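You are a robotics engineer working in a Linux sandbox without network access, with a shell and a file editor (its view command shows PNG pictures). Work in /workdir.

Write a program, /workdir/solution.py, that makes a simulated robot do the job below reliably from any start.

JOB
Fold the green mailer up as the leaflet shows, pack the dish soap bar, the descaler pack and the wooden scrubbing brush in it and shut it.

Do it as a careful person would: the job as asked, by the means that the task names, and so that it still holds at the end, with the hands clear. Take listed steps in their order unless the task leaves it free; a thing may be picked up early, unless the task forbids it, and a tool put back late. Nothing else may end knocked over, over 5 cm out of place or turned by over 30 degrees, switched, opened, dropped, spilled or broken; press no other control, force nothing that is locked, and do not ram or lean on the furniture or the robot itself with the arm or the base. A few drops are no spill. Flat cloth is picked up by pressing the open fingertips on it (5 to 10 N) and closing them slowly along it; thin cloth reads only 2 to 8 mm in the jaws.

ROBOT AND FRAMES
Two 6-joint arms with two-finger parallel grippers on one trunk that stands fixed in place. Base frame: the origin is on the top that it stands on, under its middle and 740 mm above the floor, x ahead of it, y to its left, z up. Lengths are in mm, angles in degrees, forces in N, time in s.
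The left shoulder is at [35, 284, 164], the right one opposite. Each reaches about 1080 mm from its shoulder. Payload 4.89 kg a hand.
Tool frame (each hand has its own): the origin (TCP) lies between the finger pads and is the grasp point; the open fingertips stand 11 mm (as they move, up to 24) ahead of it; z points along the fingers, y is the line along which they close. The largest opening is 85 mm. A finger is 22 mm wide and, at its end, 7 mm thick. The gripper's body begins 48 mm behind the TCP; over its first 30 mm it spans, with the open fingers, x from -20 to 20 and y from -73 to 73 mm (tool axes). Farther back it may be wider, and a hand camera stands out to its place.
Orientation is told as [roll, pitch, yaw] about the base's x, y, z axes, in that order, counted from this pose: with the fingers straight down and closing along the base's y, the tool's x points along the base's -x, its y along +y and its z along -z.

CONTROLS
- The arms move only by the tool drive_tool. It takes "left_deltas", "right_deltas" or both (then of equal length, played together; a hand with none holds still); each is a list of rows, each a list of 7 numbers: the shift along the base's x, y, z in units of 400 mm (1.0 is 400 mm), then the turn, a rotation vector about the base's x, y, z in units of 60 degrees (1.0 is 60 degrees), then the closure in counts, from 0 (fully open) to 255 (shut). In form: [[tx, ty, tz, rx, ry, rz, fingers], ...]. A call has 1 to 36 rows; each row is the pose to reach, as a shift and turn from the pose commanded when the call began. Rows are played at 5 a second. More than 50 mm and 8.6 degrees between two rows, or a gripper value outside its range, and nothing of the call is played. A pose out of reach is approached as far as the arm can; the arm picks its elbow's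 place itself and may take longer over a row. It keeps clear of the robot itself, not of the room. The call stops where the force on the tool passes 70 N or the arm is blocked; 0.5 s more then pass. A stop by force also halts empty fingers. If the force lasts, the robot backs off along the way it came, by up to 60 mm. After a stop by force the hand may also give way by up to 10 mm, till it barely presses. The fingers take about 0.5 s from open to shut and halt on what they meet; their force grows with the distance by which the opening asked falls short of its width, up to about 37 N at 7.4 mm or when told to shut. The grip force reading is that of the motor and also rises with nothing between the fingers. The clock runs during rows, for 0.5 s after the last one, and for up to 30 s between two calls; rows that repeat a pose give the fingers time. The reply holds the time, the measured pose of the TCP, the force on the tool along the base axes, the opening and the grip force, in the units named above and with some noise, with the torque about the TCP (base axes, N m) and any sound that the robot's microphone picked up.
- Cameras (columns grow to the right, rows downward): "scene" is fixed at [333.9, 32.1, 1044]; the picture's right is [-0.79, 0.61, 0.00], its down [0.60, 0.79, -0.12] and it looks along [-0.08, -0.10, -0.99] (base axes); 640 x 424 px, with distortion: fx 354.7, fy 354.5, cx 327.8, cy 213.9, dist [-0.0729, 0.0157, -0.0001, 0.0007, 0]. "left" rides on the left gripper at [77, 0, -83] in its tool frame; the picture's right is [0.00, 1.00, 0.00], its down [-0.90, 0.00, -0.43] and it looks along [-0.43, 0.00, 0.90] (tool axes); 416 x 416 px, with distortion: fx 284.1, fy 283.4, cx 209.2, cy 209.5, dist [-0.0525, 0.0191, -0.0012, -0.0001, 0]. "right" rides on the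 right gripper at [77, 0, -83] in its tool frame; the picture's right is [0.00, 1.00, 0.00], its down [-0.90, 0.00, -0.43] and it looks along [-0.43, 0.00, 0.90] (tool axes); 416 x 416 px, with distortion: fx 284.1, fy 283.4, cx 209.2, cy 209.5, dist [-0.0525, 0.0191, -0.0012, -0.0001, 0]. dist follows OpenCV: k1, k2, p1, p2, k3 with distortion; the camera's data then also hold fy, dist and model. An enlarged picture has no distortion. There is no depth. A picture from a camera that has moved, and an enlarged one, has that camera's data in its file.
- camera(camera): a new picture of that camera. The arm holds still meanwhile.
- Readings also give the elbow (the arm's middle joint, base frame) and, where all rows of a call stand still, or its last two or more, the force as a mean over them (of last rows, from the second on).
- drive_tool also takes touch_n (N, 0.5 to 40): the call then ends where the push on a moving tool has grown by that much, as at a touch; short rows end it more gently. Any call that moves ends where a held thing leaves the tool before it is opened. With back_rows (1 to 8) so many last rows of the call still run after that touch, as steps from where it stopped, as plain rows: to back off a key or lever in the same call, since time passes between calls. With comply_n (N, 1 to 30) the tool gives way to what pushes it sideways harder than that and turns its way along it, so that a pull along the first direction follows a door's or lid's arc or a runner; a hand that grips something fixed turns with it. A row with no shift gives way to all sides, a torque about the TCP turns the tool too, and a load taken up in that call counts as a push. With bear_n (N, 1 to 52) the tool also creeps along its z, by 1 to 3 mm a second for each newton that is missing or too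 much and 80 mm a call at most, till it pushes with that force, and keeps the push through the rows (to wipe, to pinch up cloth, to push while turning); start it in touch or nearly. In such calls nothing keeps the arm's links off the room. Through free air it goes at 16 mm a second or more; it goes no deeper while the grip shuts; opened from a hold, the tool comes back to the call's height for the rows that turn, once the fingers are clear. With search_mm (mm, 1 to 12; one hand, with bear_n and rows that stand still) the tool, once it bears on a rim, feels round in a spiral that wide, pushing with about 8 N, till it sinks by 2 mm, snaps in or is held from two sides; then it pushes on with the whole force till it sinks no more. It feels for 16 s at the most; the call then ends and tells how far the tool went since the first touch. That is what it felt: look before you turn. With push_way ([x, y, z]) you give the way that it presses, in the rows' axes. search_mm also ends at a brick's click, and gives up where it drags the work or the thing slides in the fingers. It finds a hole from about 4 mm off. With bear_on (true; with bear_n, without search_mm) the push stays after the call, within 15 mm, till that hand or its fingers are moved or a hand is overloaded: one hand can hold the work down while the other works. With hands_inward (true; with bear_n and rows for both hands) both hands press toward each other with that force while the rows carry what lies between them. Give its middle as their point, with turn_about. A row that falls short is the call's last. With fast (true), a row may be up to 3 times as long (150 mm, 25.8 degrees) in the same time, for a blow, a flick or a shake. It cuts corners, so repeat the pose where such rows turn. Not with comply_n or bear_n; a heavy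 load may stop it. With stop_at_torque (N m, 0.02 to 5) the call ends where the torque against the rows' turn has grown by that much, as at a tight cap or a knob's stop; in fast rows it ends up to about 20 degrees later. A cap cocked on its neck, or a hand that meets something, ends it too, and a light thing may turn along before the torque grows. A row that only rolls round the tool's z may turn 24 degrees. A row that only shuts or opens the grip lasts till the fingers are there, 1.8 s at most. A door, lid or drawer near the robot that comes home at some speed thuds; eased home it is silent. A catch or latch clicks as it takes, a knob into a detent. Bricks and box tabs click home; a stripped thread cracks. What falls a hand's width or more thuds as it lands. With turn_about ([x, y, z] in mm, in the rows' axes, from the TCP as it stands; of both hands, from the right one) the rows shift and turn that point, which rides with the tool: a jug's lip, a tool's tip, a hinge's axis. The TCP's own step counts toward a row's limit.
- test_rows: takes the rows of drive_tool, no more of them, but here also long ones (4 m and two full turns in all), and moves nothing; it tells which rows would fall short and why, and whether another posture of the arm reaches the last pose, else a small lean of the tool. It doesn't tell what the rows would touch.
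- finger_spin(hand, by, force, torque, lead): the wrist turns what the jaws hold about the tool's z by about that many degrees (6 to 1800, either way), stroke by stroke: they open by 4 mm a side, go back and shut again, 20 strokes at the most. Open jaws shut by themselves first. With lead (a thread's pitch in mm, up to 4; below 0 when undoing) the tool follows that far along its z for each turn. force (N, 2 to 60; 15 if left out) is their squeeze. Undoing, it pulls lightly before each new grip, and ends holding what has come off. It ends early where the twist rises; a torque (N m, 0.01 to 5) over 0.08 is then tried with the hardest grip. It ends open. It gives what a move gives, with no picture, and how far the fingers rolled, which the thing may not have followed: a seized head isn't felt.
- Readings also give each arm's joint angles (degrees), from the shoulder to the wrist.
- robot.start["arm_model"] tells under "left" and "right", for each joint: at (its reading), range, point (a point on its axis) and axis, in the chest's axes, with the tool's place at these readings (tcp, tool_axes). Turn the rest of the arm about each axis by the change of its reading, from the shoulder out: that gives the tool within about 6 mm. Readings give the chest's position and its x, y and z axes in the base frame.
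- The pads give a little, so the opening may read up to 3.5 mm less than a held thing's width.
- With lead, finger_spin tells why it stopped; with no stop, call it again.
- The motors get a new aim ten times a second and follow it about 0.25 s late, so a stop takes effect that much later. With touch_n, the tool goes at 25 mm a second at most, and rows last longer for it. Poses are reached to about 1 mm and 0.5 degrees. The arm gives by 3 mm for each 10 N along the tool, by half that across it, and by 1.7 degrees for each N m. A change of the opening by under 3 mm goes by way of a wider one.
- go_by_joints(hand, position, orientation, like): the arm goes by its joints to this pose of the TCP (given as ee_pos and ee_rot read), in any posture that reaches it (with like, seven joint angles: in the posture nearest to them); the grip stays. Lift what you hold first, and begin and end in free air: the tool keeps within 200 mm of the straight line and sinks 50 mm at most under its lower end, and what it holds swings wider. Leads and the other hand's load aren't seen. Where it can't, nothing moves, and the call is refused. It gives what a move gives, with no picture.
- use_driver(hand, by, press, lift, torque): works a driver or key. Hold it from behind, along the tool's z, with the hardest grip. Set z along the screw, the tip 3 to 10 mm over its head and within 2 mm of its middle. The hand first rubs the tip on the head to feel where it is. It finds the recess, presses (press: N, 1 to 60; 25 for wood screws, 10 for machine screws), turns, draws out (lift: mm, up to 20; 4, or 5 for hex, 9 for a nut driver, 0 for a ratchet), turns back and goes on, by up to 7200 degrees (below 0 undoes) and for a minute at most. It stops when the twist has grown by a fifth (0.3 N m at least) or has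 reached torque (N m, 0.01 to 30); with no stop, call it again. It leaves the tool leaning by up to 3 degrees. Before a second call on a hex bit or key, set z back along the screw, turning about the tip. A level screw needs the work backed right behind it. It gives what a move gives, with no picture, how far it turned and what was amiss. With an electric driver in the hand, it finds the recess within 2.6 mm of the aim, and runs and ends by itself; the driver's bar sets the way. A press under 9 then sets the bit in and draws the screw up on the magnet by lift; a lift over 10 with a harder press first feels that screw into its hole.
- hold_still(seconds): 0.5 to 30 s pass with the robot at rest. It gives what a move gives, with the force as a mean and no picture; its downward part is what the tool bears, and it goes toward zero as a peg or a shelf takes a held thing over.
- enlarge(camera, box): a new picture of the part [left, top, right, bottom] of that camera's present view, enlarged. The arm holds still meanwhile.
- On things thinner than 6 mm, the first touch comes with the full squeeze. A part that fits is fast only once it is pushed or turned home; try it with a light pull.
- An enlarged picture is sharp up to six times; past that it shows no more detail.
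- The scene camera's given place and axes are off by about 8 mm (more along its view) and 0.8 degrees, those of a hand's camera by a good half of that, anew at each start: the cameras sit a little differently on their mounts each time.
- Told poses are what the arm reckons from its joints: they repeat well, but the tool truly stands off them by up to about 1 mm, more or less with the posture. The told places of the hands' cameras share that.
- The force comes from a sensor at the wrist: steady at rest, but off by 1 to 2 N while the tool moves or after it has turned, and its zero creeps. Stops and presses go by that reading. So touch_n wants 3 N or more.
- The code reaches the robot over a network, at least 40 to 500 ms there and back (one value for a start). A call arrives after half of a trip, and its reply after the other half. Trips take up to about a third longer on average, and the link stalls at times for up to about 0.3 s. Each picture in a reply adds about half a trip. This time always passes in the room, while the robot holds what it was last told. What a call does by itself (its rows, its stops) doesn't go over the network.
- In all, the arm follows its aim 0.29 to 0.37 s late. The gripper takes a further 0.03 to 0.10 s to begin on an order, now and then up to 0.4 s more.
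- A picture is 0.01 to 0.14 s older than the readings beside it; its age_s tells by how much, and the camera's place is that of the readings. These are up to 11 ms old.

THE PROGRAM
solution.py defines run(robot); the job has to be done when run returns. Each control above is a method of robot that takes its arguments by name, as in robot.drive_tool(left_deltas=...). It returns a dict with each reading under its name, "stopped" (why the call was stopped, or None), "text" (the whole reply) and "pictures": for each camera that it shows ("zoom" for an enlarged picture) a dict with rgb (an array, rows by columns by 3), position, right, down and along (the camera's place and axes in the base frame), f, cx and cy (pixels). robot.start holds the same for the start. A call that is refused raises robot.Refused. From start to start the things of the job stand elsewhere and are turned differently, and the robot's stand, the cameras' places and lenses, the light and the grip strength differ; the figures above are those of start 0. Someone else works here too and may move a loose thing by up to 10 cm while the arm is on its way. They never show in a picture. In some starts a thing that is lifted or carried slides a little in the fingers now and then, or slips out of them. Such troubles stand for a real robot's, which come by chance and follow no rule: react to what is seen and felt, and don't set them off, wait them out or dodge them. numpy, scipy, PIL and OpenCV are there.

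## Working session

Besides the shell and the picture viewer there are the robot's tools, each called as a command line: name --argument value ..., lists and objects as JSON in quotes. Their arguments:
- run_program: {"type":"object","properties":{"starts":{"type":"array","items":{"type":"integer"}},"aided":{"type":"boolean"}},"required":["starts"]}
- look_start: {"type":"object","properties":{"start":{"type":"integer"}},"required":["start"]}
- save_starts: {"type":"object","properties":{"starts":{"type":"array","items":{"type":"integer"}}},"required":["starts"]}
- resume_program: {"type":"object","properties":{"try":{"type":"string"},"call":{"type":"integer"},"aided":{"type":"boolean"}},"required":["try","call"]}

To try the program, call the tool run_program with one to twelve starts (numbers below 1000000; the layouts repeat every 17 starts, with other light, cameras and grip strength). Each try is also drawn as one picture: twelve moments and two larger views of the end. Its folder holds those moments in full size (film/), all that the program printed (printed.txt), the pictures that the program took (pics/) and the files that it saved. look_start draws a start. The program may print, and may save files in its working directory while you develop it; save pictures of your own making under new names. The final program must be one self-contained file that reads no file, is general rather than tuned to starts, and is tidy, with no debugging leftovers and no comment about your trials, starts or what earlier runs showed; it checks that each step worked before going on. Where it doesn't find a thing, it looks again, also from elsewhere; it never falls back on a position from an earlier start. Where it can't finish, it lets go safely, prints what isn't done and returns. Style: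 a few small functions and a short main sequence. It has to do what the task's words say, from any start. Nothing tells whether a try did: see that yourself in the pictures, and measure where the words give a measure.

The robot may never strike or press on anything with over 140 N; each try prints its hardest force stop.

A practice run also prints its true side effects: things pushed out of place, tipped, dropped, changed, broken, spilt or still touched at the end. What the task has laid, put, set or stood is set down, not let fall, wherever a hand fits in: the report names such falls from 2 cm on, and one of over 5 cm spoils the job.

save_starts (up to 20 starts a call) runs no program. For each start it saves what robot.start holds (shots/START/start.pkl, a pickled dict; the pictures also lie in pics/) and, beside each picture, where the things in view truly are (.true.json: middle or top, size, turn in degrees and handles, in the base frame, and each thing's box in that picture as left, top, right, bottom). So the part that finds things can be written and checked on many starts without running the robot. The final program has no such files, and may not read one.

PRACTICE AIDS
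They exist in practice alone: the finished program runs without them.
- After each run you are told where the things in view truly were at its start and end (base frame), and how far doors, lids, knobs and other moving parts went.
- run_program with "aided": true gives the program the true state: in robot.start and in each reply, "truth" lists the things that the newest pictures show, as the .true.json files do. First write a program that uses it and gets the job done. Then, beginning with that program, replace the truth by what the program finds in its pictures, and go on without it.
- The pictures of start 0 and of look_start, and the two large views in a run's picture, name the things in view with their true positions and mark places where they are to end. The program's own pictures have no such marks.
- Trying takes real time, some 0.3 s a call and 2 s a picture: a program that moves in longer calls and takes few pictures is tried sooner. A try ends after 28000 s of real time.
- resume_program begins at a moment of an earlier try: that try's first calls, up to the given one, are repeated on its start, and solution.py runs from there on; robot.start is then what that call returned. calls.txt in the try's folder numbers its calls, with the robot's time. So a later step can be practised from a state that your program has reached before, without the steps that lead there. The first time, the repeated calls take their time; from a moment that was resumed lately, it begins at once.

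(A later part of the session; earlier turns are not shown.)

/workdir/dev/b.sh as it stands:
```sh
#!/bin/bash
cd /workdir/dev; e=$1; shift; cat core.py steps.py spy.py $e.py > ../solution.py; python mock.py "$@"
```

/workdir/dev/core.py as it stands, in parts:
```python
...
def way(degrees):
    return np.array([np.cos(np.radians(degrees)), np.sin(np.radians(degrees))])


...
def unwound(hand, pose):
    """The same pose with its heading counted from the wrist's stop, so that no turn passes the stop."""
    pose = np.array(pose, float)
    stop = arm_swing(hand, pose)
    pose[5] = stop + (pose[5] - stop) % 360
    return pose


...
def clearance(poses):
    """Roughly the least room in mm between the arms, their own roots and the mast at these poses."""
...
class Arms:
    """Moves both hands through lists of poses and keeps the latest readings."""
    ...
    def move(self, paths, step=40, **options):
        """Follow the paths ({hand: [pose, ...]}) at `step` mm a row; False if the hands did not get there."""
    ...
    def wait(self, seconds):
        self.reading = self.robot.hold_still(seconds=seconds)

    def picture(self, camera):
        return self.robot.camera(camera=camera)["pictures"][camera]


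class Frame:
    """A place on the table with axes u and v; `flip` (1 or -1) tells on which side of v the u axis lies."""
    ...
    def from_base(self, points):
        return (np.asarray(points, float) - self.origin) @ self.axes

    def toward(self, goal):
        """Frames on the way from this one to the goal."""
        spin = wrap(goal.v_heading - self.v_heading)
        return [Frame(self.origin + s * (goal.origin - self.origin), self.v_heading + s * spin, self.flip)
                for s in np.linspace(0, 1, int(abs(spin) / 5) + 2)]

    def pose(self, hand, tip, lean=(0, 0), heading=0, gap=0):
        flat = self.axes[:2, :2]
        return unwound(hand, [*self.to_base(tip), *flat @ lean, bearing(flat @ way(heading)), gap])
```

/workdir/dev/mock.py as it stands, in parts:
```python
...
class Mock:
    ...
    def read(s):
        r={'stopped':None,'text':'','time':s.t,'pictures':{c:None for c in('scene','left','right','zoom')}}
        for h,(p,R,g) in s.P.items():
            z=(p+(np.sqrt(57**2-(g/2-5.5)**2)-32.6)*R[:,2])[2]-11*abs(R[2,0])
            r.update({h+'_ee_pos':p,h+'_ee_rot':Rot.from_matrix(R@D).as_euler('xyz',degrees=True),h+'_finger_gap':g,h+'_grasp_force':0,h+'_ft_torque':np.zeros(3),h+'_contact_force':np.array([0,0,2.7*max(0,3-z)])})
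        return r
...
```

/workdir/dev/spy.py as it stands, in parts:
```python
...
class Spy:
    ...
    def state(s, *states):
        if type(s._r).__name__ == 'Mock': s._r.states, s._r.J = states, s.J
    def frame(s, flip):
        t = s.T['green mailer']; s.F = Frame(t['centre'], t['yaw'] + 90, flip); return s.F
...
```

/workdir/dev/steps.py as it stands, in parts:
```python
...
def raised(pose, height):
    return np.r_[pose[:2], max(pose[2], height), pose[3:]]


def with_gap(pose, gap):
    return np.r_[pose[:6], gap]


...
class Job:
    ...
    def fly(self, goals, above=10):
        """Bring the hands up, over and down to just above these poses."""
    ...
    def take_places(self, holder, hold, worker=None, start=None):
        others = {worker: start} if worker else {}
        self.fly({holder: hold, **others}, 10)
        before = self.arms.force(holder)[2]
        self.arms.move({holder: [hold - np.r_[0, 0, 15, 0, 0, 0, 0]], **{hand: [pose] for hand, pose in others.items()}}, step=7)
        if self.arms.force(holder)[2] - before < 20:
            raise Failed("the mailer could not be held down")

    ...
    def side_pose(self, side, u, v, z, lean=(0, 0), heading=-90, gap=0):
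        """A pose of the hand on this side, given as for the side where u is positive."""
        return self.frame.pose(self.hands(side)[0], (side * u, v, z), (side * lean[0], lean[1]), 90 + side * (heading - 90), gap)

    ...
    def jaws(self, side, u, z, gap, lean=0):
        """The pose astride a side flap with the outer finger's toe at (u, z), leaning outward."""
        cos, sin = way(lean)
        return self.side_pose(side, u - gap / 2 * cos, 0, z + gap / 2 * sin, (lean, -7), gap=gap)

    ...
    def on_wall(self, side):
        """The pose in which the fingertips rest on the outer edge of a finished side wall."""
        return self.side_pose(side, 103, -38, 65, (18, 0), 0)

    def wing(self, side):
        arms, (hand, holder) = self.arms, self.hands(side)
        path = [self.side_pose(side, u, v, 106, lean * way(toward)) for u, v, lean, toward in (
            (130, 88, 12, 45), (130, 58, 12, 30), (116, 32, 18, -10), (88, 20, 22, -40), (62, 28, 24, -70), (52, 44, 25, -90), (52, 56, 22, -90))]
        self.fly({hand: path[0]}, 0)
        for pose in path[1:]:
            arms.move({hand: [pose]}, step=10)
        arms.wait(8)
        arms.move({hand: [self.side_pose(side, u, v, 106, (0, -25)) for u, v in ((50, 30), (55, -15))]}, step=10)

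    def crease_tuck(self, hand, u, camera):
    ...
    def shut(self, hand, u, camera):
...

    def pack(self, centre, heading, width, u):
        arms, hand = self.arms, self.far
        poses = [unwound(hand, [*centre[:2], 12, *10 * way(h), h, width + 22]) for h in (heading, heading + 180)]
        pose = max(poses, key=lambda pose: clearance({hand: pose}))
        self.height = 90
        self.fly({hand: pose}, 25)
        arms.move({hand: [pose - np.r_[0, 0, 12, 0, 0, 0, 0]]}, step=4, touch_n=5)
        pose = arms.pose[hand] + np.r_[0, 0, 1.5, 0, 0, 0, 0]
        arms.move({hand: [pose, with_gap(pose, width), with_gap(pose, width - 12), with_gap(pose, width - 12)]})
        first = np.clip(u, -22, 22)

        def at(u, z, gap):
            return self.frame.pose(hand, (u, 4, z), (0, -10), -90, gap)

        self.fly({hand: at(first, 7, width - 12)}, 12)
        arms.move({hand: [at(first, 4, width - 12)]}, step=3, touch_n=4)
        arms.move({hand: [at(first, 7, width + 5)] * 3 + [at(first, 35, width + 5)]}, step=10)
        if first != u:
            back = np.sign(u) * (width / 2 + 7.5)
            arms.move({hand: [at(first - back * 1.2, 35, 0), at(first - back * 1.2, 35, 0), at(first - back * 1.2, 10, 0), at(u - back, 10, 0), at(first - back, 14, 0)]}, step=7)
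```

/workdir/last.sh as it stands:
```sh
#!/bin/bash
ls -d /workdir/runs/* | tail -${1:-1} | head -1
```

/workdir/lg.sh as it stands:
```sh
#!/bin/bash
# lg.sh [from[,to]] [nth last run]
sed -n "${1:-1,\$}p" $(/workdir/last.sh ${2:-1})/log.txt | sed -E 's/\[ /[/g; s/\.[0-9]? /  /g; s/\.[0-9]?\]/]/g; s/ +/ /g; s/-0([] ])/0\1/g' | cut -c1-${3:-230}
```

```bash
cd /workdir/dev; cat spy.py; cat mock.py; cat geo.py; echo ------; cat e10.py; echo -----; cat e13.py; echo -----; cat e14.py
```

```text
# ---------------------------------------------------------------- dev only
np.set_printoptions(suppress=True, precision=1, linewidth=200)
_log = open('log.txt', 'w')
def log(*a):
    _log.write(' '.join(map(str, a)) + '\n'); _log.flush()
class Spy:
    def __init__(s, robot):
        s._r = robot; s.start = robot.start; s.Refused = robot.Refused; s.n = 0; s.T = {}; s.arms = None; s.F = None; s.tag = ''; s.last = {}
        s.note(robot.start)
    def note(s, r):
        o = []
        for t in sorted(r.get('truth') or [], key=lambda t: t['name']):
            n = t['name']; s.T[n.replace('green mailer ', '')] = t
            if n in ('green mailer', 'dish soap bar', 'descaler pack', 'wooden scrubbing brush'):
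                v = np.r_[t['centre'], t['yaw'], t.get('tilt', 0)]
                if abs(v - s.last.get(n, 0)).max() > 1.2:
                    s.last[n] = v; c = t['centre'] if n[0] == 'g' or not s.F else s.F.from_base(t['centre'])
                    o.append(f"{n.split()[-1]}{[int(round(x)) for x in c]},{t['yaw']:.0f},{v[4]:.0f}".replace(' ', ''))
            elif 'now' in t and abs(t['now'] - s.last.get(n, 0)) > 2: s.last[n] = t['now']; o.append(''.join(w[0] for w in n.split()[2:]).upper() + f"{t['now']:.0f}")
        return ' '.join(o)
    def state(s, *states):
        if type(s._r).__name__ == 'Mock': s._r.states, s._r.J = states, s.J
    def frame(s, flip):
        t = s.T['green mailer']; s.F = Frame(t['centre'], t['yaw'] + 90, flip); return s.F
    def __getattr__(s, name):
        def call(**kw):
            import sys
            r = getattr(s._r, name)(**kw); s.n += 1; st = s.note(r); o = []
            f = sys._getframe(1); names = []
            while f and f.f_code.co_name != 'run':
                if f.f_code.co_name not in ('move', 'wait', 'picture', 'go', 'drive'): names.append(f.f_code.co_name)
                f = f.f_back
            M = s.F.axes if s.F else np.eye(3)
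            if 'left_ee_pos' in r and s.arms:
                for h in HANDS:
                    e = ''
                    if h + '_deltas' in kw:
                        e = f"e{M.T @ (np.array(r[h + '_ee_pos']) - s.arms.aim[h][0] - 400 * np.array(kw[h + '_deltas'][-1][:3]))} g{r[h + '_finger_gap']} "
                    o.append(f"{h[0].upper()} {e}F{M.T @ r[h + '_contact_force']}")
            ex = [l for l in r['text'].split('\n') if not l.startswith(('left_', 'right_', 'time', 'chest', 'stops so far', 'left joints allow', 'right joints allow'))] if name in ('drive_tool', 'hold_still') else ''
            log(' '.join(f"#{s.n} t{r.get('time', 0):.0f} {'<'.join(names[:2])} {s.tag} {kw.get('camera', '')} {' '.join(o)} | {st} {ex or ''}".split()))
            return r
        return call
def variant(robot):
    return int(np.argmin(abs(np.array([427.8,462.7,448.3,453.4,444.1,453.9])-robot.start['pictures']['scene']['f'])))
import sys,os,pickle,numpy as np
from scipy.spatial.transform import Rotation as Rot
sys.path.insert(0,'/workdir/dev'); import kin,util,geo
os.chdir('/tmp'); S={}; exec(compile(open('/workdir/solution.py').read(),'sol','exec'),S)
D=np.diag([-1.,1,-1])
class Mock:
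    Refused=RuntimeError
    def __init__(s,st):
        s.start=st; s.t=0; s.worst={}; s.hits={}; s.states=[]; s.J=None
        s.P={h:(np.array(st[h+'_ee_pos']),Rot.from_euler('xyz',st[h+'_ee_rot'],degrees=True).as_matrix()@D,85) for h in ('left','right')}; s.q={}
    def read(s):
        r={'stopped':None,'text':'','time':s.t,'pictures':{c:None for c in('scene','left','right','zoom')}}
        for h,(p,R,g) in s.P.items():
            z=(p+(np.sqrt(57**2-(g/2-5.5)**2)-32.6)*R[:,2])[2]-11*abs(R[2,0])
            r.update({h+'_ee_pos':p,h+'_ee_rot':Rot.from_matrix(R@D).as_euler('xyz',degrees=True),h+'_finger_gap':g,h+'_grasp_force':0,h+'_ft_torque':np.zeros(3),h+'_contact_force':np.array([0,0,2.7*max(0,3-z)])})
        return r
    def pose(s,h):
        p,R,g=s.P[h]; up=-R[:,2]; lean=S['way'](S['bearing'](up))*np.degrees(np.arccos(np.clip(up[2],-1,1)))
        q=np.array([0,0,0,*lean,S['bearing'](S['turn']([lean[1],-lean[0],0],1)@R[:,0]),g]); q[:3]=p-S['tool_frame'](q)[0]; return q
    def drive_tool(s,**kw):
        f=sys._getframe(2); names=[]
        while f and f.f_code.co_name!='<module>':
            if f.f_code.co_name not in('move','call'): names.append(f'{f.f_code.co_name}:{f.f_lineno}')
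            f=f.f_back
        tag='<'.join(names[:3]); H=[h for h in s.P if h+'_deltas' in kw]; P0=dict(s.P); n=len(kw[H[0]+'_deltas']); s.t+=n*.2+.8
        for i in range(n):
            for h in H:
                r=np.array(kw[h+'_deltas'][i]); p=P0[h][0]+400*r[:3]; R=Rot.from_rotvec(np.radians(60*r[3:6])).as_matrix()@P0[h][1]
                if np.linalg.norm(p-s.P[h][0])>50 or np.degrees(Rot.from_matrix(R@s.P[h][1].T).magnitude())>8.6: s.note(tag,-99,'STEP')
                s.P[h]=(p,R,85-r[6]/3); a=kin.ik(h,p,R)
                if a is None: s.note(tag,-99,h+' noik'); continue
                q=a[0]; m=np.minimum(q-kin.LO,kin.HI-q); s.note(tag,m.min()+10,f'{h} joint{m.argmin()} {q[m.argmin()]:.0f}')
                if h in s.q and abs(q-s.q[h]).max()>30: s.note(tag,-98,f'{h} jump{abs(q-s.q[h]).argmax()}')
                s.q[h]=q
            B={h:S['arm_balls'](h,s.pose(h)) for h in s.P}
            ap=lambda a,b:(S['cdist'](a[:,:3],b[:,:3])-a[:,3:]-b[:,3]).min()
            for h in H: s.note(tag,ap(B[h][0],B[h][2])-10,h+' self'); s.note(tag,ap(np.vstack(B[h][1:3]),S['MAST']),h+' mast')
            for h in H:
                for A in s.states:
                    o=geo.touch(s.J.frame,*s.P[h],A); T,bn=geo.box(A)
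                    for nm,b in (('root',B[h][0]),('fore',B[h][1]),('wrist',B[h][2][:12])):
                        d,j=T.query(s.J.frame.from_base(b[:,:3])); d=d-b[:,3]
                        if d.min()<6: o[nm+'/'+bn[j[d.argmin()]]]=d.min()
                    for k,d in o.items():
                        e=s.hits.setdefault(tag,{}); e[h[0]+':'+k]=min(e.get(h[0]+':'+k,9),int(d))
            s.note(tag,ap(*[np.vstack(B[h][:3]) for h in B]),'arms')
        return s.read()
    def note(s,tag,v,why):
        if v<s.worst.get(tag,(15,))[0]: s.worst[tag]=(round(v),why)
    def hold_still(s,seconds): s.t+=seconds; return s.read()
    def camera(s,**k): return s.read()
    enlarge=camera
_fr=S['Spy'].frame
S['Spy'].frame=lambda s,flip: s.__dict__['J'].frame if 'J' in s.__dict__ else _fr(s,flip)
if __name__=='__main__':
  for i in sys.argv[1:]:
    if i.isdigit():
        st=util.start(int(i)); st['truth']=list(util.truth(int(i)).values())
    else: st=pickle.load(open('/workdir/'+i,'rb'))
    m=Mock(st); S['run'](m); print(i,f't={m.t:.0f}',m.worst)
    for k,v in m.hits.items(): print('  ',k,' '.join(f'{a}{b}' for a,b in v.items()))
import numpy as np, cv2
from scipy.spatial import cKDTree
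from scipy.spatial.transform import Rotation as Rot
def fill(poly,s=2.5):
    poly=np.array(poly,float); lo,hi=poly.min(0),poly.max(0)
    G=[(x,y) for x in np.arange(lo[0],hi[0],s*1.5) for y in np.arange(lo[1],hi[1],s*1.5) if cv2.pointPolygonTest(poly.astype(np.float32),(x,y),False)>=0]
    E=[p for a,b in zip(poly,np.roll(poly,-1,0)) for p in np.linspace(a,b,int(np.linalg.norm(b-a)/s)+2)]
    return np.c_[np.array(G+E),np.full(len(G+E),1.5)]
rect=lambda a,b,c,d:[(a,c),(b,c),(b,d),(a,d)]
P={'floor':(None,(0,0),(0,1),rect(-98,98,-58.75,58.75)),'FW':('floor',(0,-58.75),(0,-1),rect(-95,95,-121.4,-58.75)),'BW':('floor',(0,58.75),(0,1),rect(-95,95,58.75,121.4)),
   'L':('BW',(0,121.45),(0,1),rect(-87.5,87.5,121.5,236)),'TF':('L',(0,236),(0,1),[(-82.5,236),(82.5,236),(82.5,273),(77,287),(62,293),(-62,293),(-77,287),(-82.5,273)])}
for n,s in (('R',1),('L',-1)):
    m=lambda p,e=1:[(s*a,e*b) for a,b in p]; ear=[(95,62),(149.5,62),(149.5,104),(125,118),(95,119)]
    P.update({n+'FE':('FW',(s*95,0),(s,0),m(ear,-1)),n+'BE':('BW',(s*95,0),(s,0),m(ear)),n+'OW':('floor',(s*98,0),(s,0),m(rect(98,161,-60.5,60.5))),n+'WT':(n+'OW',(s*161,0),(s,0),m(rect(161,168,-58,58))),
      n+'IW':(n+'WT',(s*168,0),(s,0),m([(168,-56),(229,-53),(229,53),(168,56)])),n+'LW':('L',(s*87.5,0),(s,0),m([(87.5,125),(110,135),(125,151),(141,173),(141,210),(87.5,229)]))})
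PTS={k:fill(v[3]) for k,v in P.items()}
def place(k,X,A):
    while k!='floor':
        par,h,o,_=P[k]; h=np.array([*h,1.5]); X=Rot.from_rotvec(np.radians(A.get(k,0))*np.array([o[1],-o[0],0])).apply(X-h)+h; k=par
    return X
_c={}
def box(A):
    key=tuple(sorted(A.items()))
    if key not in _c:
        C={k:place(k,PTS[k],A) for k in P}; _c[key]=cKDTree(np.vstack(list(C.values()))),np.concatenate([[k]*len(v) for k,v in C.items()])
    return _c[key]
_g={}
def gripper(gap):
    """points (x,y,h above the tip)"""
    gap=int(round(gap))
    if gap not in _g:
        g=gap/2; H=np.sqrt(57**2-(g-5.5)**2); o=gap/85; C={}
        def prism(poly,w,x0=0):
            F=fill(poly,3)[:,:2]; return np.vstack([np.c_[np.full(len(F),x0+x),s*F[:,0],F[:,1]] for x in np.linspace(-w,w,int(w/2.5)+2) for s in (-1,1)])
        def bar(a,b,r=6):
            a,b=np.array(a),np.array(b); d=(b-a)/np.linalg.norm(b-a)*r; n=np.array([-d[1],d[0]]); return [a-d,a-.7*d+.7*n,a+n,b+n,b+.7*d+.7*n,b+d,b+.7*d-.7*n,b-n,a-n,a-.7*d-.7*n]
        C['pad']=prism(rect(g,g+7.5,0,37),11); C['heel']=prism([(g+7,18),(g+12,22),(g+29,45),(g+31,52),(g,50)],8)
        C['knuckle']=prism(bar((g+7.5,44),(12.7,44+H)),19.5); C['link']=prism(bar((g+25.5,50.5),(np.interp(o,[0,.5,1],[55,61,62]),50.5+H+np.interp(o,[0,1],[-19.5,3.8]))),13.5)
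        C['palm']=prism(rect(0,42,37+H,62+H),20)
        C['body']=np.array([(38*np.cos(a),38*np.sin(a),h) for a in np.arange(0,6.28,.1) for h in np.arange(62+H,260,4)])
        C['cam']=prism(rect(0,20,47+H,82+H),18,82); C['sbox']=prism(rect(0,18,47+H,87+H),12,-43)
        _g[gap]=np.vstack(list(C.values())),np.concatenate([[k]*len(v) for k,v in C.items()])
    return _g[gap]
def touch(F,tcp,R,gap,A,lim=4):
    G,gn=gripper(gap); tip=tcp+(np.sqrt(57**2-(gap/2-5.5)**2)-32.6)*R[:,2]
    X=F.from_base(tip+(G*[1,1,-1])@R.T); T,bn=box(A); d,i=T.query(X,distance_upper_bound=lim); o={}
    for j in np.nonzero(d<lim)[0]: k=gn[j]+'/'+bn[i[j]]; o[k]=min(o.get(k,9),d[j])
    return o
------
def run(robot):
    robot=Spy(robot); A=robot.arms=Arms(robot)
    flip=1 if robot.T['green mailer']['centre'][1]<0 else -1
    J=Job(A,robot.frame(flip))
    def look():
        want=J.frame; A.picture('scene'); J.frame=robot.frame(flip)
    x=255
    robot.J=J
    J.front_wall()
    J.slide(Frame((x,-185),170,1)); look()
    J.back_wall(); look()
    J.slide(Frame((x,-170),197,1)); look()
    robot.state(dict(FW=84,BW=76,TF=5)); J.ears(1); look(); robot.state()
    J.slide(Frame((x,-160),213,1)); look()
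    robot.state(dict(FW=84,BW=74,TF=5,RBE=88,RFE=88)); J.ears(-1); look(); robot.state()
    J.slide(Frame((x,-160),213,1)); look()
    S=dict(FW=84,BW=78,TF=5,L=4,RBE=88,RFE=88,LFE=88,LBE=88)
    robot.state(S); J.raise_side(-1); look()
    J.hold_ear(1); robot.state({**S,'BW':90}); J.roll_side(-1)
    A.move({'right':[J.jaws(-1,115,40,22)]*4})
-----
def run(robot):
    robot=Spy(robot); A=robot.arms=Arms(robot)
    J=Job(A,robot.frame(1)); robot.J=J; J.height=250; h='right'
    if type(robot._r).__name__=='Mock': J.frame=Frame((255,-160),213,1); J.hold_ear(1); A.move({h:[J.jaws(-1,112,17,36)]})
    else: A.pose['left'][2]-=10; A.pose['left'][6]=0
    def seat(side):
        h=J.hands(side)[0]; top=lambda z:J.side_pose(side,93,0,z,(0,-7))
        A.move({h:[J.jaws(side,112,80,36),top(80),top(72)]},step=15)
        for z in (66,62,58,54): A.move({h:[top(z)]*2},step=4)
        A.move({h:[top(80)]},step=10)
    seat(-1)
    A.move({h:[J.jaws(-1,112,80,36),J.jaws(-1,112,8,36),J.jaws(-1,95,8,0),J.jaws(-1,95,8,0),J.jaws(-1,95,-6,0)]},step=10)
    A.move({'left':[with_gap(A.pose['left'],30)+np.r_[0,0,14,0,0,0,0]]*3},step=7)
    J.fly({'left':J.jaws(1,225,135,60,20)},0)
    J.raise_side(1); J.roll_side(1); seat(1)
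-----
def run(robot):
    robot=Spy(robot); A=robot.arms=Arms(robot)
    J=Job(A,robot.frame(1)); robot.J=J; J.height=250; h='right'
    if type(robot._r).__name__=='Mock': J.frame=Frame((255,-160),213,1); J.fly({h:J.jaws(-1,95,3,0),'left':J.side_pose(1,93,0,80,(0,-7))},0)
    else: A.aim[h]=(A.aim[h][0]-9*Z,A.aim[h][1]); A.pose[h][6]=0
    J.frame=Frame((255,-115),210,1)
    A.move({'left':[raised(A.pose['left'],80)+np.r_[100,100,0,0,0,0,0]]})
    A.move({h:[A.pose[h],J.jaws(-1,95,4.5,0)]+[J.jaws(-1,110,6,30)]*2},step=12)
    A.picture('scene'); J.frame=robot.frame(1)
    S=dict(FW=86,BW=86,L=4,TF=3,RBE=90,RFE=90,LFE=90,LBE=90,LOW=90,ROW=90,LWT=90,RWT=90,LIW=90,RIW=90); robot.state(S)
    J.take_places(h,J.on_wall(-1))
    for c,yaw,w,u in (((264,228),-91,42,-55),((120,227),-86,46,53),((192,227),-92,36,-2)): J.pack(c,yaw,w,u)
    A.picture('left')
    J.height=200; J.wing(1); robot.state({**S,'RLW':98})
    J.height=250; J.take_places('left',J.on_wall(1),h,J.side_pose(-1,130,88,250)); J.wing(-1); robot.state({**S,'RLW':98,'LLW':98})
    J.crease_tuck(h,-25,180); robot.state(); J.shut(h,-25,180); A.wait(10)
```

```bash
cd /workdir/dev; python - <<'E'
s=open('mock.py').read()
s=s.replace("            r.update({h+'_ee_pos'","            if s.states and 'LIW' in s.states[0] and 85<abs(s.J.frame.from_base(p)[0])<120 and abs(s.J.frame.from_base(p)[1])<60: z-=60\n            r.update({h+'_ee_pos'")
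open('mock.py','w').write(s)
E
./b.sh e14 16
```

```text
16 t=240 {'fly:279<pack:481<run:544': (1, 'arms'), 'pack:482<run:544': (13, 'arms'), 'pack:483<run:544': (14, 'arms'), 'pack:486<run:544': (10, 'arms'), 'pack:473<run:544': (9, 'left self'), 'pack:475<run:544': (10, 'left self'), 'fly:279<pack:472<run:544': (12, 'arms'), 'fly:279<wing:429<run:546': (-15, 'left mast'), 'wing:431<run:546': (-3, 'left mast'), 'wing:431<run:547': (8, 'right joint5 177'), 'wing:433<run:547': (7, 'right joint5 178'), 'fly:279<crease_tuck:442<run:548': (8, 'right joint5 177')}
   take_places:297<run:543 r:pad/LWT1 r:pad/LIW1 r:pad/LOW0 r:pad/LFE0
   pack:482<run:544 l:pad/floor0
   pack:483<run:544 l:pad/floor3
   fly:279<wing:429<run:546 l:pad/TF2 l:knuckle/TF3 l:heel/TF2
   wing:431<run:546 l:knuckle/RLW0 l:pad/RLW0 l:heel/RLW0 l:link/RLW0 l:link/TF3 l:pad/L1 l:sbox/TF1 l:knuckle/L3
   wing:433<run:546 l:sbox/TF3
   take_places:297<run:547 l:pad/RWT0 l:pad/RIW1 l:pad/ROW0 l:pad/RFE0
   wing:431<run:547 r:knuckle/LLW0 r:pad/LLW0 r:heel/LLW0 r:link/LLW0 r:link/TF3 r:pad/L1 r:sbox/TF1 r:knuckle/L3
   wing:433<run:547 r:sbox/TF3
   crease_tuck:444<run:548 r:heel/TF0 r:pad/TF0
   crease_tuck:446<run:548 r:pad/TF0 r:heel/TF3
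```

```bash
cd /workdir/dev; cat st2.py | head -40; for st in "255,-115),195" "255,-80),195" "255,-80),185" "255,-80),205"; do sed "s/J.frame=Frame((255,-115),210/J.frame=Frame(($st/" e14.py > e14b.py; echo $st; ./b.sh e14b 16 | head -1; done
```

```text
from st import *
def sp(F,hand,side,u,v,z,lean=(0,0),heading=-90,gap=0): return F.pose(hand,(side*u,v,z),(side*lean[0],lean[1]),90+side*(heading-90),gap)
def work(F,hand,side):
    holder=HANDS[hand=='left']
    P=[sp(F,hand,side,u,v,17,lean*way(t),t) for u,v,lean,t in ((150,84,27,0),(143,45,27,-10),(128,28,24,-45),(103,20,18,-80),(57,35,15,-90))]+[sp(F,hand,side,*p) for p in((135,-88,15),(57,-35,15))]
    P+=[sp(F,hand,side,212,-6,0,(5,0),gap=50),sp(F,hand,side,75,-6,70,gap=50)]
    if np.ptp([p[5] for p in P])>150: return (-99,'XX')
    hold=sp(F,holder,side,-55,-5,3,(-20,0))
    return min(why({hand:p,holder:hold}) for p in P)
for side,hand,H in ((-1,'left',range(230,311,10)),(1,'right',range(70,171,10)),(1,'left',range(140,211,10))):
  for x in (235,270):
    print('side',side,hand,'x',x,list(H))
    for y in (-60,-100,-150,-200): print(y,' '.join('%4.0f%s'%work(Frame((x,y),h,1),hand,side) for h in H))
255,-115),195
16 t=250 {'run:540': (8, 'right joint5 -177'), 'fly:279<take_places:295<run:543': (8, 'right joint5 -177'), 'fly:279<pack:481<run:544': (1, 'arms'), 'pack:482<run:544': (13, 'arms'), 'pack:483<run:544': (14, 'arms'), 'pack:486<run:544': (10, 'arms'), 'pack:473<run:544': (9, 'left self'), 'pack:475<run:544': (10, 'left self'), 'fly:279<pack:472<run:544': (12, 'arms'), 'fly:279<take_places:295<run:547': (12, 'right joint5 173'), 'take_places:297<run:547': (12, 'right joint5 173'), 'fly:279<wing:429<run:547': (-20, 'right self'), 'wing:431<run:547': (-6, 'right self'), 'wing:433<run:547': (12, 'right joint5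 -173'), 'fly:279<crease_tuck:442<run:548': (12, 'right joint5 -173')}
255,-80),195
16 t=255 {'run:540': (14, 'right joint5 -171'), 'fly:279<take_places:295<run:543': (14, 'right joint5 -171'), 'fly:279<pack:481<run:544': (1, 'arms'), 'pack:482<run:544': (13, 'arms'), 'pack:483<run:544': (14, 'arms'), 'pack:486<run:544': (10, 'arms'), 'pack:473<run:544': (9, 'left self'), 'pack:475<run:544': (10, 'left self'), 'fly:279<pack:472<run:544': (12, 'arms'), 'fly:279<take_places:295<run:547': (9, 'right joint5 -176'), 'take_places:297<run:547': (9, 'right joint5 -176'), 'fly:279<wing:429<run:547': (9, 'right joint5 -176'), 'wing:431<run:547': (10, 'right joint5 -175')}
255,-80),185
16 t=255 {'fly:279<pack:481<run:544': (1, 'arms'), 'pack:482<run:544': (13, 'arms'), 'pack:483<run:544': (14, 'arms'), 'pack:486<run:544': (10, 'arms'), 'pack:473<run:544': (9, 'left self'), 'pack:475<run:544': (10, 'left self'), 'fly:279<pack:472<run:544': (12, 'arms'), 'wing:431<run:547': (7, 'right self')}
255,-80),205
16 t=245 {'run:540': (6, 'right joint5 179'), 'fly:279<take_places:295<run:543': (6, 'right joint5 179'), 'fly:279<pack:481<run:544': (1, 'arms'), 'pack:482<run:544': (13, 'arms'), 'pack:483<run:544': (14, 'arms'), 'pack:486<run:544': (10, 'arms'), 'pack:473<run:544': (9, 'left self'), 'pack:475<run:544': (10, 'left self'), 'fly:279<pack:472<run:544': (12, 'arms'), 'fly:279<wing:429<run:546': (6, 'left mast'), 'fly:279<take_places:295<run:547': (15, 'right joint5 170'), 'take_places:297<run:547': (15, 'right joint5 170'), 'fly:279<wing:429<run:547': (15, 'right joint5 170'), 'wing:431<run:547': (8, 'right joint5 177'), 'wing:433<run:547': (9, 'right joint5 -176'), 'fly:279<crease_tuck:442<run:548': (9, 'right joint5 -176')}
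```

```bash
cd /workdir/dev; sed -i 's/return self.side_pose(side, 103, -38, 65, (18, 0), 0)/return self.side_pose(side, 103, -38, 64, (24, 0), 0)/' steps.py
cat > e14.py <<'E'
def run(robot):
    robot=Spy(robot); A=robot.arms=Arms(robot)
    J=Job(A,robot.frame(1)); robot.J=J; J.height=250; h='right'
    if type(robot._r).__name__=='Mock': J.frame=Frame((255,-160),213,1); J.fly({h:J.jaws(-1,95,3,0),'left':J.side_pose(1,93,0,80,(0,-7))},0)
    else: A.aim[h]=(A.aim[h][0]-9*Z,A.aim[h][1]); A.pose[h][6]=0
    A.move({h:[J.jaws(-1,110,8,30)]*3+[J.jaws(-1,110,90,30),J.jaws(-1,200,120,30)],'left':[J.side_pose(1,94.5,0,z,(0,-7),gap=g) for z,g in ((80,40),(80,40),(48,40),(48,0),(48,0))]},step=20)
    path=[]
    for J.frame in J.frame.toward(Frame((255,-85),195,1)): path.append(J.side_pose(1,94.5,0,48,(0,-7)))
    A.move({'left':path+[path[-1]]+[with_gap(path[-1],30)]*2},step=15)
    A.picture('scene'); J.frame=robot.frame(1)
    S=dict(FW=86,BW=86,L=4,TF=3,RBE=90,RFE=90,LFE=90,LBE=90,LOW=90,ROW=90,LWT=90,RWT=90,LIW=90,RIW=90); robot.state(S)
    J.height=120; J.fly({'left':np.array([330,150,150,0,0,arms_h(A),60])},0)
    J.take_places(h,J.on_wall(-1))
    for c,yaw,w,u in (((264,228),-91,42,-55),((120,227),-86,46,53),((192,227),-92,36,-2)): J.pack(c,yaw,w,u)
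    A.picture('left')
    J.height=200; J.wing(1); robot.state({**S,'RLW':98})
    J.height=250; J.take_places('left',J.on_wall(1),h,J.side_pose(-1,130,88,250)); J.wing(-1); robot.state({**S,'RLW':98,'LLW':98})
    J.crease_tuck(h,-25,180); robot.state(); J.shut(h,-25,180); A.wait(10)
def arms_h(A): return A.pose['left'][5]
E
./b.sh e14 16
```

```text
16 t=255 {'fly:279<pack:481<run:546': (12, 'arms'), 'pack:473<run:546': (9, 'left self'), 'pack:475<run:546': (10, 'left self'), 'fly:279<take_places:295<run:549': (8, 'right joint5 -177'), 'take_places:297<run:549': (8, 'right joint5 -177'), 'fly:279<wing:429<run:549': (8, 'right joint5 -177'), 'wing:431<run:549': (9, 'right joint5 -176')}
   take_places:297<run:545 r:pad/LWT0 r:pad/LIW1 r:pad/LOW0 r:pad/LFE0
   pack:482<run:546 l:pad/floor0
   pack:483<run:546 l:pad/floor3
   fly:279<pack:472<run:546 l:link/RLW0 l:heel/RLW0
   fly:279<pack:481<run:546 l:link/RLW0 l:heel/RLW0
   fly:279<wing:429<run:548 l:pad/TF2 l:knuckle/TF3 l:heel/TF2
   wing:431<run:548 l:knuckle/RLW0 l:pad/RLW0 l:heel/RLW0 l:link/RLW0 l:link/TF3 l:pad/L1 l:sbox/TF1 l:knuckle/L3
   wing:433<run:548 l:sbox/TF3
   take_places:297<run:549 l:pad/RWT0 l:pad/RIW1 l:pad/ROW0 l:pad/RFE1
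   wing:431<run:549 r:knuckle/LLW0 r:pad/LLW0 r:heel/LLW0 r:link/LLW0 r:link/TF3 r:cam/TF0 r:pad/L1 r:sbox/TF1 r:knuckle/L3
   wing:433<run:549 r:sbox/TF3
   crease_tuck:444<run:550 r:heel/TF0 r:pad/TF0
   crease_tuck:446<run:550 r:pad/TF0 r:heel/TF3
```

```bash
cd /workdir/dev; python - <<'E'
s=open('steps.py').read()
i=s.index('    def pack(')
s=s[:i]+'''    def pack(self, centre, heading, width, u):
        arms, hand = self.arms, self.far
        poses = [unwound(hand, [*centre[:2], 12, *10 * way(h), h, width + 22]) for h in (heading, heading + 180)]
        pose = max(poses, key=lambda pose: clearance({hand: pose}))
        self.height = 85
        self.fly({hand: pose}, 25)
        arms.move({hand: [pose - np.r_[0, 0, 12, 0, 0, 0, 0]]}, step=4, touch_n=5)
        pose = arms.pose[hand] + np.r_[0, 0, 1.5, 0, 0, 0, 0]
        arms.move({hand: [pose, with_gap(pose, width), with_gap(pose, width - 12), with_gap(pose, width - 12)]})
        first = np.clip(u, -22, 22)

        def at(u, z, gap, v=4):
            return self.frame.pose(hand, (u, v, z), (0, -10), -90, gap)

        self.fly({hand: at(160, 85, width - 12, -30)}, 0)
        arms.move({hand: [at(first, 85, width - 12, -10), at(first, 85, width - 12), at(first, 19, width - 12)]}, step=30)
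        arms.move({hand: [at(first, 4, width - 12)]}, step=3, touch_n=4)
        arms.move({hand: [at(first, 7, width + 5)] * 3 + [at(first, 35, width + 5)]}, step=10)
        if first != u:
            back = np.sign(u) * (width / 2 + 7.5)
            arms.move({hand: [at(first - back * 1.2, 35, 0), at(first - back * 1.2, 35, 0), at(first - back * 1.2, 10, 0), at(u - back, 10, 0), at(first - back, 14, 0)]}, step=7)
        gap = arms.pose[hand][6]
        arms.move({hand: [raised(arms.pose[hand], 85), at(20, 85, gap, -30), at(160, 85, gap, -30)]})
'''
s=s.replace("        self.fly({hand: path[0]}, 0)\n        for pose in path[1:]:","        self.fly({hand: self.side_pose(side, 200, 10, 106, (12, 0))}, 0)\n        arms.move({hand: [self.side_pose(side, 195, 80, 106, (12, 0)), path[0]]})\n        for pose in path[1:]:")
open('steps.py','w').write(s)
s=open('e14.py').read()
s=s.replace("J.height=200; J.wing(1)","J.wing(1)").replace("J.height=250; J.take_places('left',J.on_wall(1),h,J.side_pose(-1,130,88,250))","J.height=100; J.take_places('left',J.on_wall(1),h,J.side_pose(-1,200,10,106,(12,0)))").replace("    J.crease_tuck","    J.height=250; J.crease_tuck")
open('e14.py','w').write(s)
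E
./b.sh e14 16
```

```text
16 t=265 {'pack:483<run:550': (6, 'arms'), 'pack:474<run:550': (9, 'left self'), 'pack:476<run:550': (10, 'left self'), 'wing:430<run:553': (4, 'right self'), 'wing:432<run:553': (9, 'right joint5 -176')}
   take_places:297<run:549 r:pad/LWT0 r:pad/LIW1 r:pad/LOW0 r:pad/LFE0
   pack:484<run:550 l:pad/floor0
   pack:485<run:550 l:pad/floor3
   wing:432<run:552 l:knuckle/RLW0 l:pad/RLW0 l:heel/RLW0 l:link/RLW0 l:link/TF3 l:pad/L1 l:sbox/TF1 l:knuckle/L3
   wing:434<run:552 l:sbox/TF3
   take_places:297<run:553 l:pad/RWT0 l:pad/RIW1 l:pad/ROW0 l:pad/RFE1
   wing:432<run:553 r:knuckle/LLW0 r:pad/LLW0 r:heel/LLW0 r:link/LLW0 r:link/TF3 r:cam/TF0 r:pad/L1 r:sbox/TF1 r:knuckle/L3
   wing:434<run:553 r:sbox/TF3
   crease_tuck:445<run:554 r:heel/TF0 r:pad/TF0
   crease_tuck:447<run:554 r:pad/TF0 r:heel/TF3
```

resume_program --try "022_start16" --call 118 --aided true

```text
start 16: the program crashed; ended at 508 s after 53 calls; force stops 0; side effects: parcel right dust is still touched; picture: runs/023_start16/film.png
truly, at the start (base frame, mm): green mailer middle [273.0, -128.0, 2.0], turned 81.0 degrees; dish soap bar middle [120.0, 227.0, 18.0], turned -86.0 degrees; green mailer inside top [269.0, -127.0, 3.0], turned 81.0 degrees; descaler pack middle [264.0, 228.0, 18.0], turned -91.0 degrees; wooden scrubbing brush middle [192.0, 227.0, 19.0], turned -92.0 degrees; green mailer right front ear middle [380.0, -22.0, 2.0], turned to -0.0 degrees (shut 90.0, open 0.0); green mailer front wall middle [362.0, -142.0, 2.0], turned to 0.0 degrees (shut 90.0, open 0.0); green mailer right outer wall middle [293.0, 1.0, 2.0], turned to -0.0 degrees (shut 90.0, open 0.0); green mailer right wall top middle [299.0, 35.0, 2.0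], turned to 0.0 degrees (shut 90.0, open 0.0); green mailer right inner wall middle [304.0, 69.0, 2.0], turned to 0.0 degrees (shut 90.0, open 0.0); green mailer left front ear middle [342.0, -262.0, 2.0], turned to -0.0 degrees (shut 90.0, open 0.0)
truly, at the end (base frame, mm): green mailer middle [323.0, -74.0, 2.0], turned 77.0 degrees; dish soap bar middle [330.0, -17.0, 12.0], turned -14.0 degrees; green mailer inside top [319.0, -73.0, 3.0], turned 77.0 degrees; descaler pack middle [302.0, -127.0, 12.0], turned -17.0 degrees; wooden scrubbing brush middle [316.0, -74.0, 13.0], turned -13.0 degrees; green mailer right lid wing middle [308.0, 43.0, 120.0], turned to 2.9 degrees (shut 90.0, open 0.0); green mailer right wall top middle [345.0, 18.0, 64.0], turned to 92.3 degrees (shut 90.0, open 0.0); green mailer right inner wall middle [344.0, 15.0, 33.0], turned to 87.0 degrees (shut 90.0, open 0.0); green mailer right outer wall middle [345.0, 22.0, 33.0], turned to 89.6 degrees (shut 90.0, open 0.0); green mailer back wall middle [266.0, -61.0, 33.0], turned to 91.2 degrees (shut 90.0, open 0.0); green mailer lid middle [281.0, -64.0, 120.0], turned to 13.8 degrees (shut 90.0, open 0.0); green mailer left lid wing middle [255.0, -172.0, 121.0], turned to -1.3 degrees (shut 90.0, open 0.0); green mailer right front ear middle [379.0, 10.0, 34.0], turned to 89.5 degrees (shut 90.0, open 0.0); green mailer left wall top middle [301.0, -167.0, 64.0], turned to 93.0 degrees (shut 90.0, open 0.0); green mailer left outer wall middle [300.0, -170.0, 33.0], turned to 89.6 degrees (shut 90.0, open 0.0); green mailer left front ear middle [335.0, -175.0, 34.0], turned to 89.5 degrees (shut 90.0, open 0.0)
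truly, parts that move: green mailer right front ear turns from 90 (shut) to 0 (open) degrees: -0 at the start, -0 to 93.1 on the way, 89.5 at the end; green mailer front wall turns from 90 (shut) to 0 (open) degrees: 0 at the start, 0 to 85.8 on the way, 85.6 at the end; green mailer right outer wall turns from 90 (shut) to 0 (open) degrees: -0 at the start, -0 to 90.6 on the way, 89.6 at the end; green mailer right wall top turns from 90 (shut) to 0 (open) degrees: 0 at the start, -0.4 to 98.4 on the way, 92.3 at the end; green mailer right inner wall turns from 90 (shut) to 0 (open) degrees: 0 at the start, 0 to 105.8 on the way, 87 at the end; green mailer left front ear turns from 90 (shut) to 0 (open) degrees: -0 at the start, -0 to 90.5 on the way, 89.5 at the end; green mailer left inner wall turns from 90 (shut) to 0 (open) degrees: 100.6 at the start, 85.4 to 100.6 on the way, 86.3 at the end; green mailer left outer wall turns from 90 (shut) to 0 (open) degrees: 89.6 at the start, 89.5 to 90.4 on the way, 89.6 at the end
Traceback (most recent call last):
  File "solution.py", line 553, in run
    J.height=100; J.take_places('left',J.on_wall(1),h,J.side_pose(-1,200,10,106,(12,0))); J.wing(-1); robot.state({**S,'RLW':98,'LLW':98})
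                  ~~~~~~~~~~~~~^^^^^^^^^^^^^^^^^^^^^^^^^^^^^^^^^^^^^^^^^^^^^^^^^^^^^^^^^
  File "solution.py", line 299, in take_places
    raise Failed("the mailer could not be held down")
<run_path>.Failed: the mailer could not be held down
```

```bash
cd /workdir; ./lg.sh
```

```text
#1 t336 L e[0 0 0 ] g9 F[-3 -3 -1] R e[0 2 0] g30 F[4 5 0] | L4
#2 t339 L e[0 0 0] g29 F[-2 -3 -1] R F[4 5 0] | mailer[253,-86,2],105,0 TF3
#3 t0 scene | bar[404,-90,18],-86,0
#4 t342 fly L e[0 0 0] g60 F[-1 -3 -1] R F[2 6 0] |
#5 t351 fly<take_places L F[-1 -4 -1] R e[0 2 0] g2 F[-3 -4 0] |
#6 t353 fly<take_places L F[-1 -4 -2] R e[0 2 0] g0 F[-3 -5 1] |
#7 t354 take_places L F[-1 -4 -2] R e[-1 0 12] g0 F[-5 3 40] |
#8 t363 fly<pack L e[0 0 0] g62 F[0 2 1] R F[-5 0 40] |
#9 t365 fly<pack L e[0 0 0] g64 F[0 2 1] R F[-5 0 40 ] |
#10 t367 pack L e[0 0 11 ] g64 F[0 -1 1] R F[-4 -5 2] | ["stopped in row 9 (left hand): the force on the tool changed by as much as was asked; the commanded pose now lies on the row's line, as far along as the tool got"]
#11 t369 pack L e[0 1 0] g42 F[0 0 0] R F[-4 -5 2] |
#12 t377 fly<pack L e[0 1 0] g42 F[-1 -8 -3] R F[-3 -5 2] |
#13 t379 fly<pack L e[0 0 0] g42 F[-1 -8 -4] R F[-3 -5 2] |
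#14 t383 pack L e[0 0 0] g42 F[-1 -7 -3] R F[-3 -5 2] |
#15 t384 pack L e[0 0 7] g42 F[0 0 0] R F[-3 -5 0] | ["stopped in row 5 (left hand): the force on the tool changed by as much as was asked; the commanded pose now lies on the row's line, as far along as the tool got"]
#16 t387 pack L e[1 0 0] g47 F[0 0 0] R F[-3 -5 0] |
#17 t392 pack L e[0 0 0] g0 F[0 0 0] R F[-3 -5 0] |
#18 t394 pack L e[0 0 0] g0 F[0 0 0] R F[-4 -5 0] |
#19 t403 fly<pack L e[0 0 0] g63 F[2 7 2] R F[-4 -5 1] |
#20 t406 fly<pack L e[0 0 0] g68 F[2 8 3] R F[-3 -5 0] |
#21 t408 pack L e[0 0 10] g68 F[0 0 1 ] R F[-3 -5 0] | ["stopped in row 9 (left hand): the force on the tool changed by as much as was asked; the commanded pose now lies on the row's line, as far along as the tool got"]
#22 t410 pack L e[0 0 0] g46 F[0 0 0] R F[-4 -5 0] | bar[337,47,21],-86,0
#23 t418 fly<pack L e[0 0 0 ] g46 F[-1 -8 -4] R F[-3 -5 0] | bar[179,-23,94],41,5
#24 t420 fly<pack L e[0 0 0] g46 F[-1 -8 -3] R F[-3 -4 0] | bar[161,-31,93],15,0
#25 t423 pack L e[0 0 0] g46 F[-1 -7 -4 ] R F[-3 -5 0] | bar[23,3,27],15,0
#26 t425 pack L e[0 0 0] g46 F[0 0 0] R F[-4 -5 0] | bar[23,3,12],15,0
#27 t428 pack L e[0 0 0] g51 F[0 0 0] R F[-4 -5 0] |
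#28 t433 pack L e[0 0 0] g0 F[0 0 0] R F[-3 -5 0] | bar[57,2,12],14,0
#29 t436 pack L e[0 0 0] g0 F[0 0 0] R F[-4 -5 0] |
#30 t444 fly<pack L e[0 0 0] g53 F[1 7 2] R F[-3 -5 0] |
#31 t446 fly<pack L e[0 0 0] g58 F[1 7 3] R F[-3 -5 0] |
#32 t448 pack L e[0 0 11] g58 F[-1 0 1] R F[-3 -5 0] | ["stopped in row 9 (left hand): the force on the tool changed by as much as was asked; the commanded pose now lies on the row's line, as far along as the tool got"]
#33 t450 pack L e[1 0 0] g35 F[0 0 0] R F[-3 -5 0] |
#34 t458 fly<pack L e[0 0 0] g35 F[-2 -7 -3] R F[-3 -5 0] |
#35 t460 fly<pack L e[0 0 0] g35 F[-2 -8 -3] R F[-3 -5 0] |
#36 t464 pack L e[0 1 0] g35 F[-2 -7 -3] R F[-3 -5 0] |
#37 t465 pack L e[0 0 10] g35 F[0 0 0] R F[-3 -5 0] | ["stopped in row 3 (left hand): the force on the tool changed by as much as was asked; the commanded pose now lies on the row's line, as far along as the tool got"]
#38 t467 pack L e[1 0 1 ] g41 F[0 0 0] R F[-3 -5 0] |
#39 t470 pack L e[0 0 0] g41 F[0 0 0] R F[-4 -5 0] |
#40 t0 left | brush[-2,5,13],15,0
#41 t473 fly<wing L e[0 0 0] g0 F[0 0 0] R F[-3 -5 0] |
#42 t474 wing L e[0 0 0] g0 F[0 0 0] R F[-3 -5 0] |
#43 t476 wing L e[1 0 0] g0 F[1 0 0] R F[-3 -5 1] | bar[58,-8,12],11,0 mailer[260,-82,2],101,0 RLW3 brush[0,-2,13],11,0
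#44 t478 wing L e[0 0 0] g0 F[0 0 0] R F[-3 -5 2] | bar[61,-31,12],3,0 mailer[274,-75,2],94,0 L9 brush[4,-17,13],4,0
#45 t480 wing L e[1 0 1] g0 F[1 0 0] R F[-3 -5 1] | bar[60,-62,12],-7,0 mailer[293,-68,2],83,0 L11 brush[7,-38,13],-6,0
#46 t481 wing L e[0 0 1 ] g0 F[4 -2 2] R F[-5 -4 2] | bar[58,-66,14],-9,1 mailer[297,-70,3],82,1 L15 TF15 brush[4,-42,14],-8,1
#47 t482 wing L e[2 -1 3] g0 F[7 -3 7] R F[-9 -3 6] | bar[57,-33,28],3,6 mailer[277,-77,11],94,6 L25 TF24 brush[1,-20,22],4,6
#48 t484 wing L e[1 -1 3] g0 F[7 -4 8] R F[-11 -3 6] | bar[56,-25,29],6,6 mailer[272,-79,12],97,6 L21 brush[0,-15,23],7,6
#49 t493 wing L F[6 -2 6] R F[-9 -4 6] | bar[57,-20,29],8,6 mailer[269,-80,12],98,6 brush[-1,-12,23],9,6
#50 t495 wing L e[0 0 1] g0 F[2 0 1] R F[-4 -5 2] | bar[56,-83,18],-14,2 mailer[309,-65,5],77,2 BW91 L29 TF3 brush[6,-54,16],-13,2
#51 t504 fly<take_places L e[0 0 0] g0 F[0 0 1 ] R e[0 0 0] g0 F[2 5 0] | bar[47,-92,12],-14,0 mailer[323,-74,2],77,0 L13 TF5 brush[-5,-64,13],-13,0
#52 t506 fly<take_places L e[0 0 0] g0 F[1 0 1] R e[0 0 0] g0 F[2 6 0] |
#53 t508 take_places L e[0 0 0] g0 F[0 0 0] R e[0 0 0] g0 F[2 6 0] |
```

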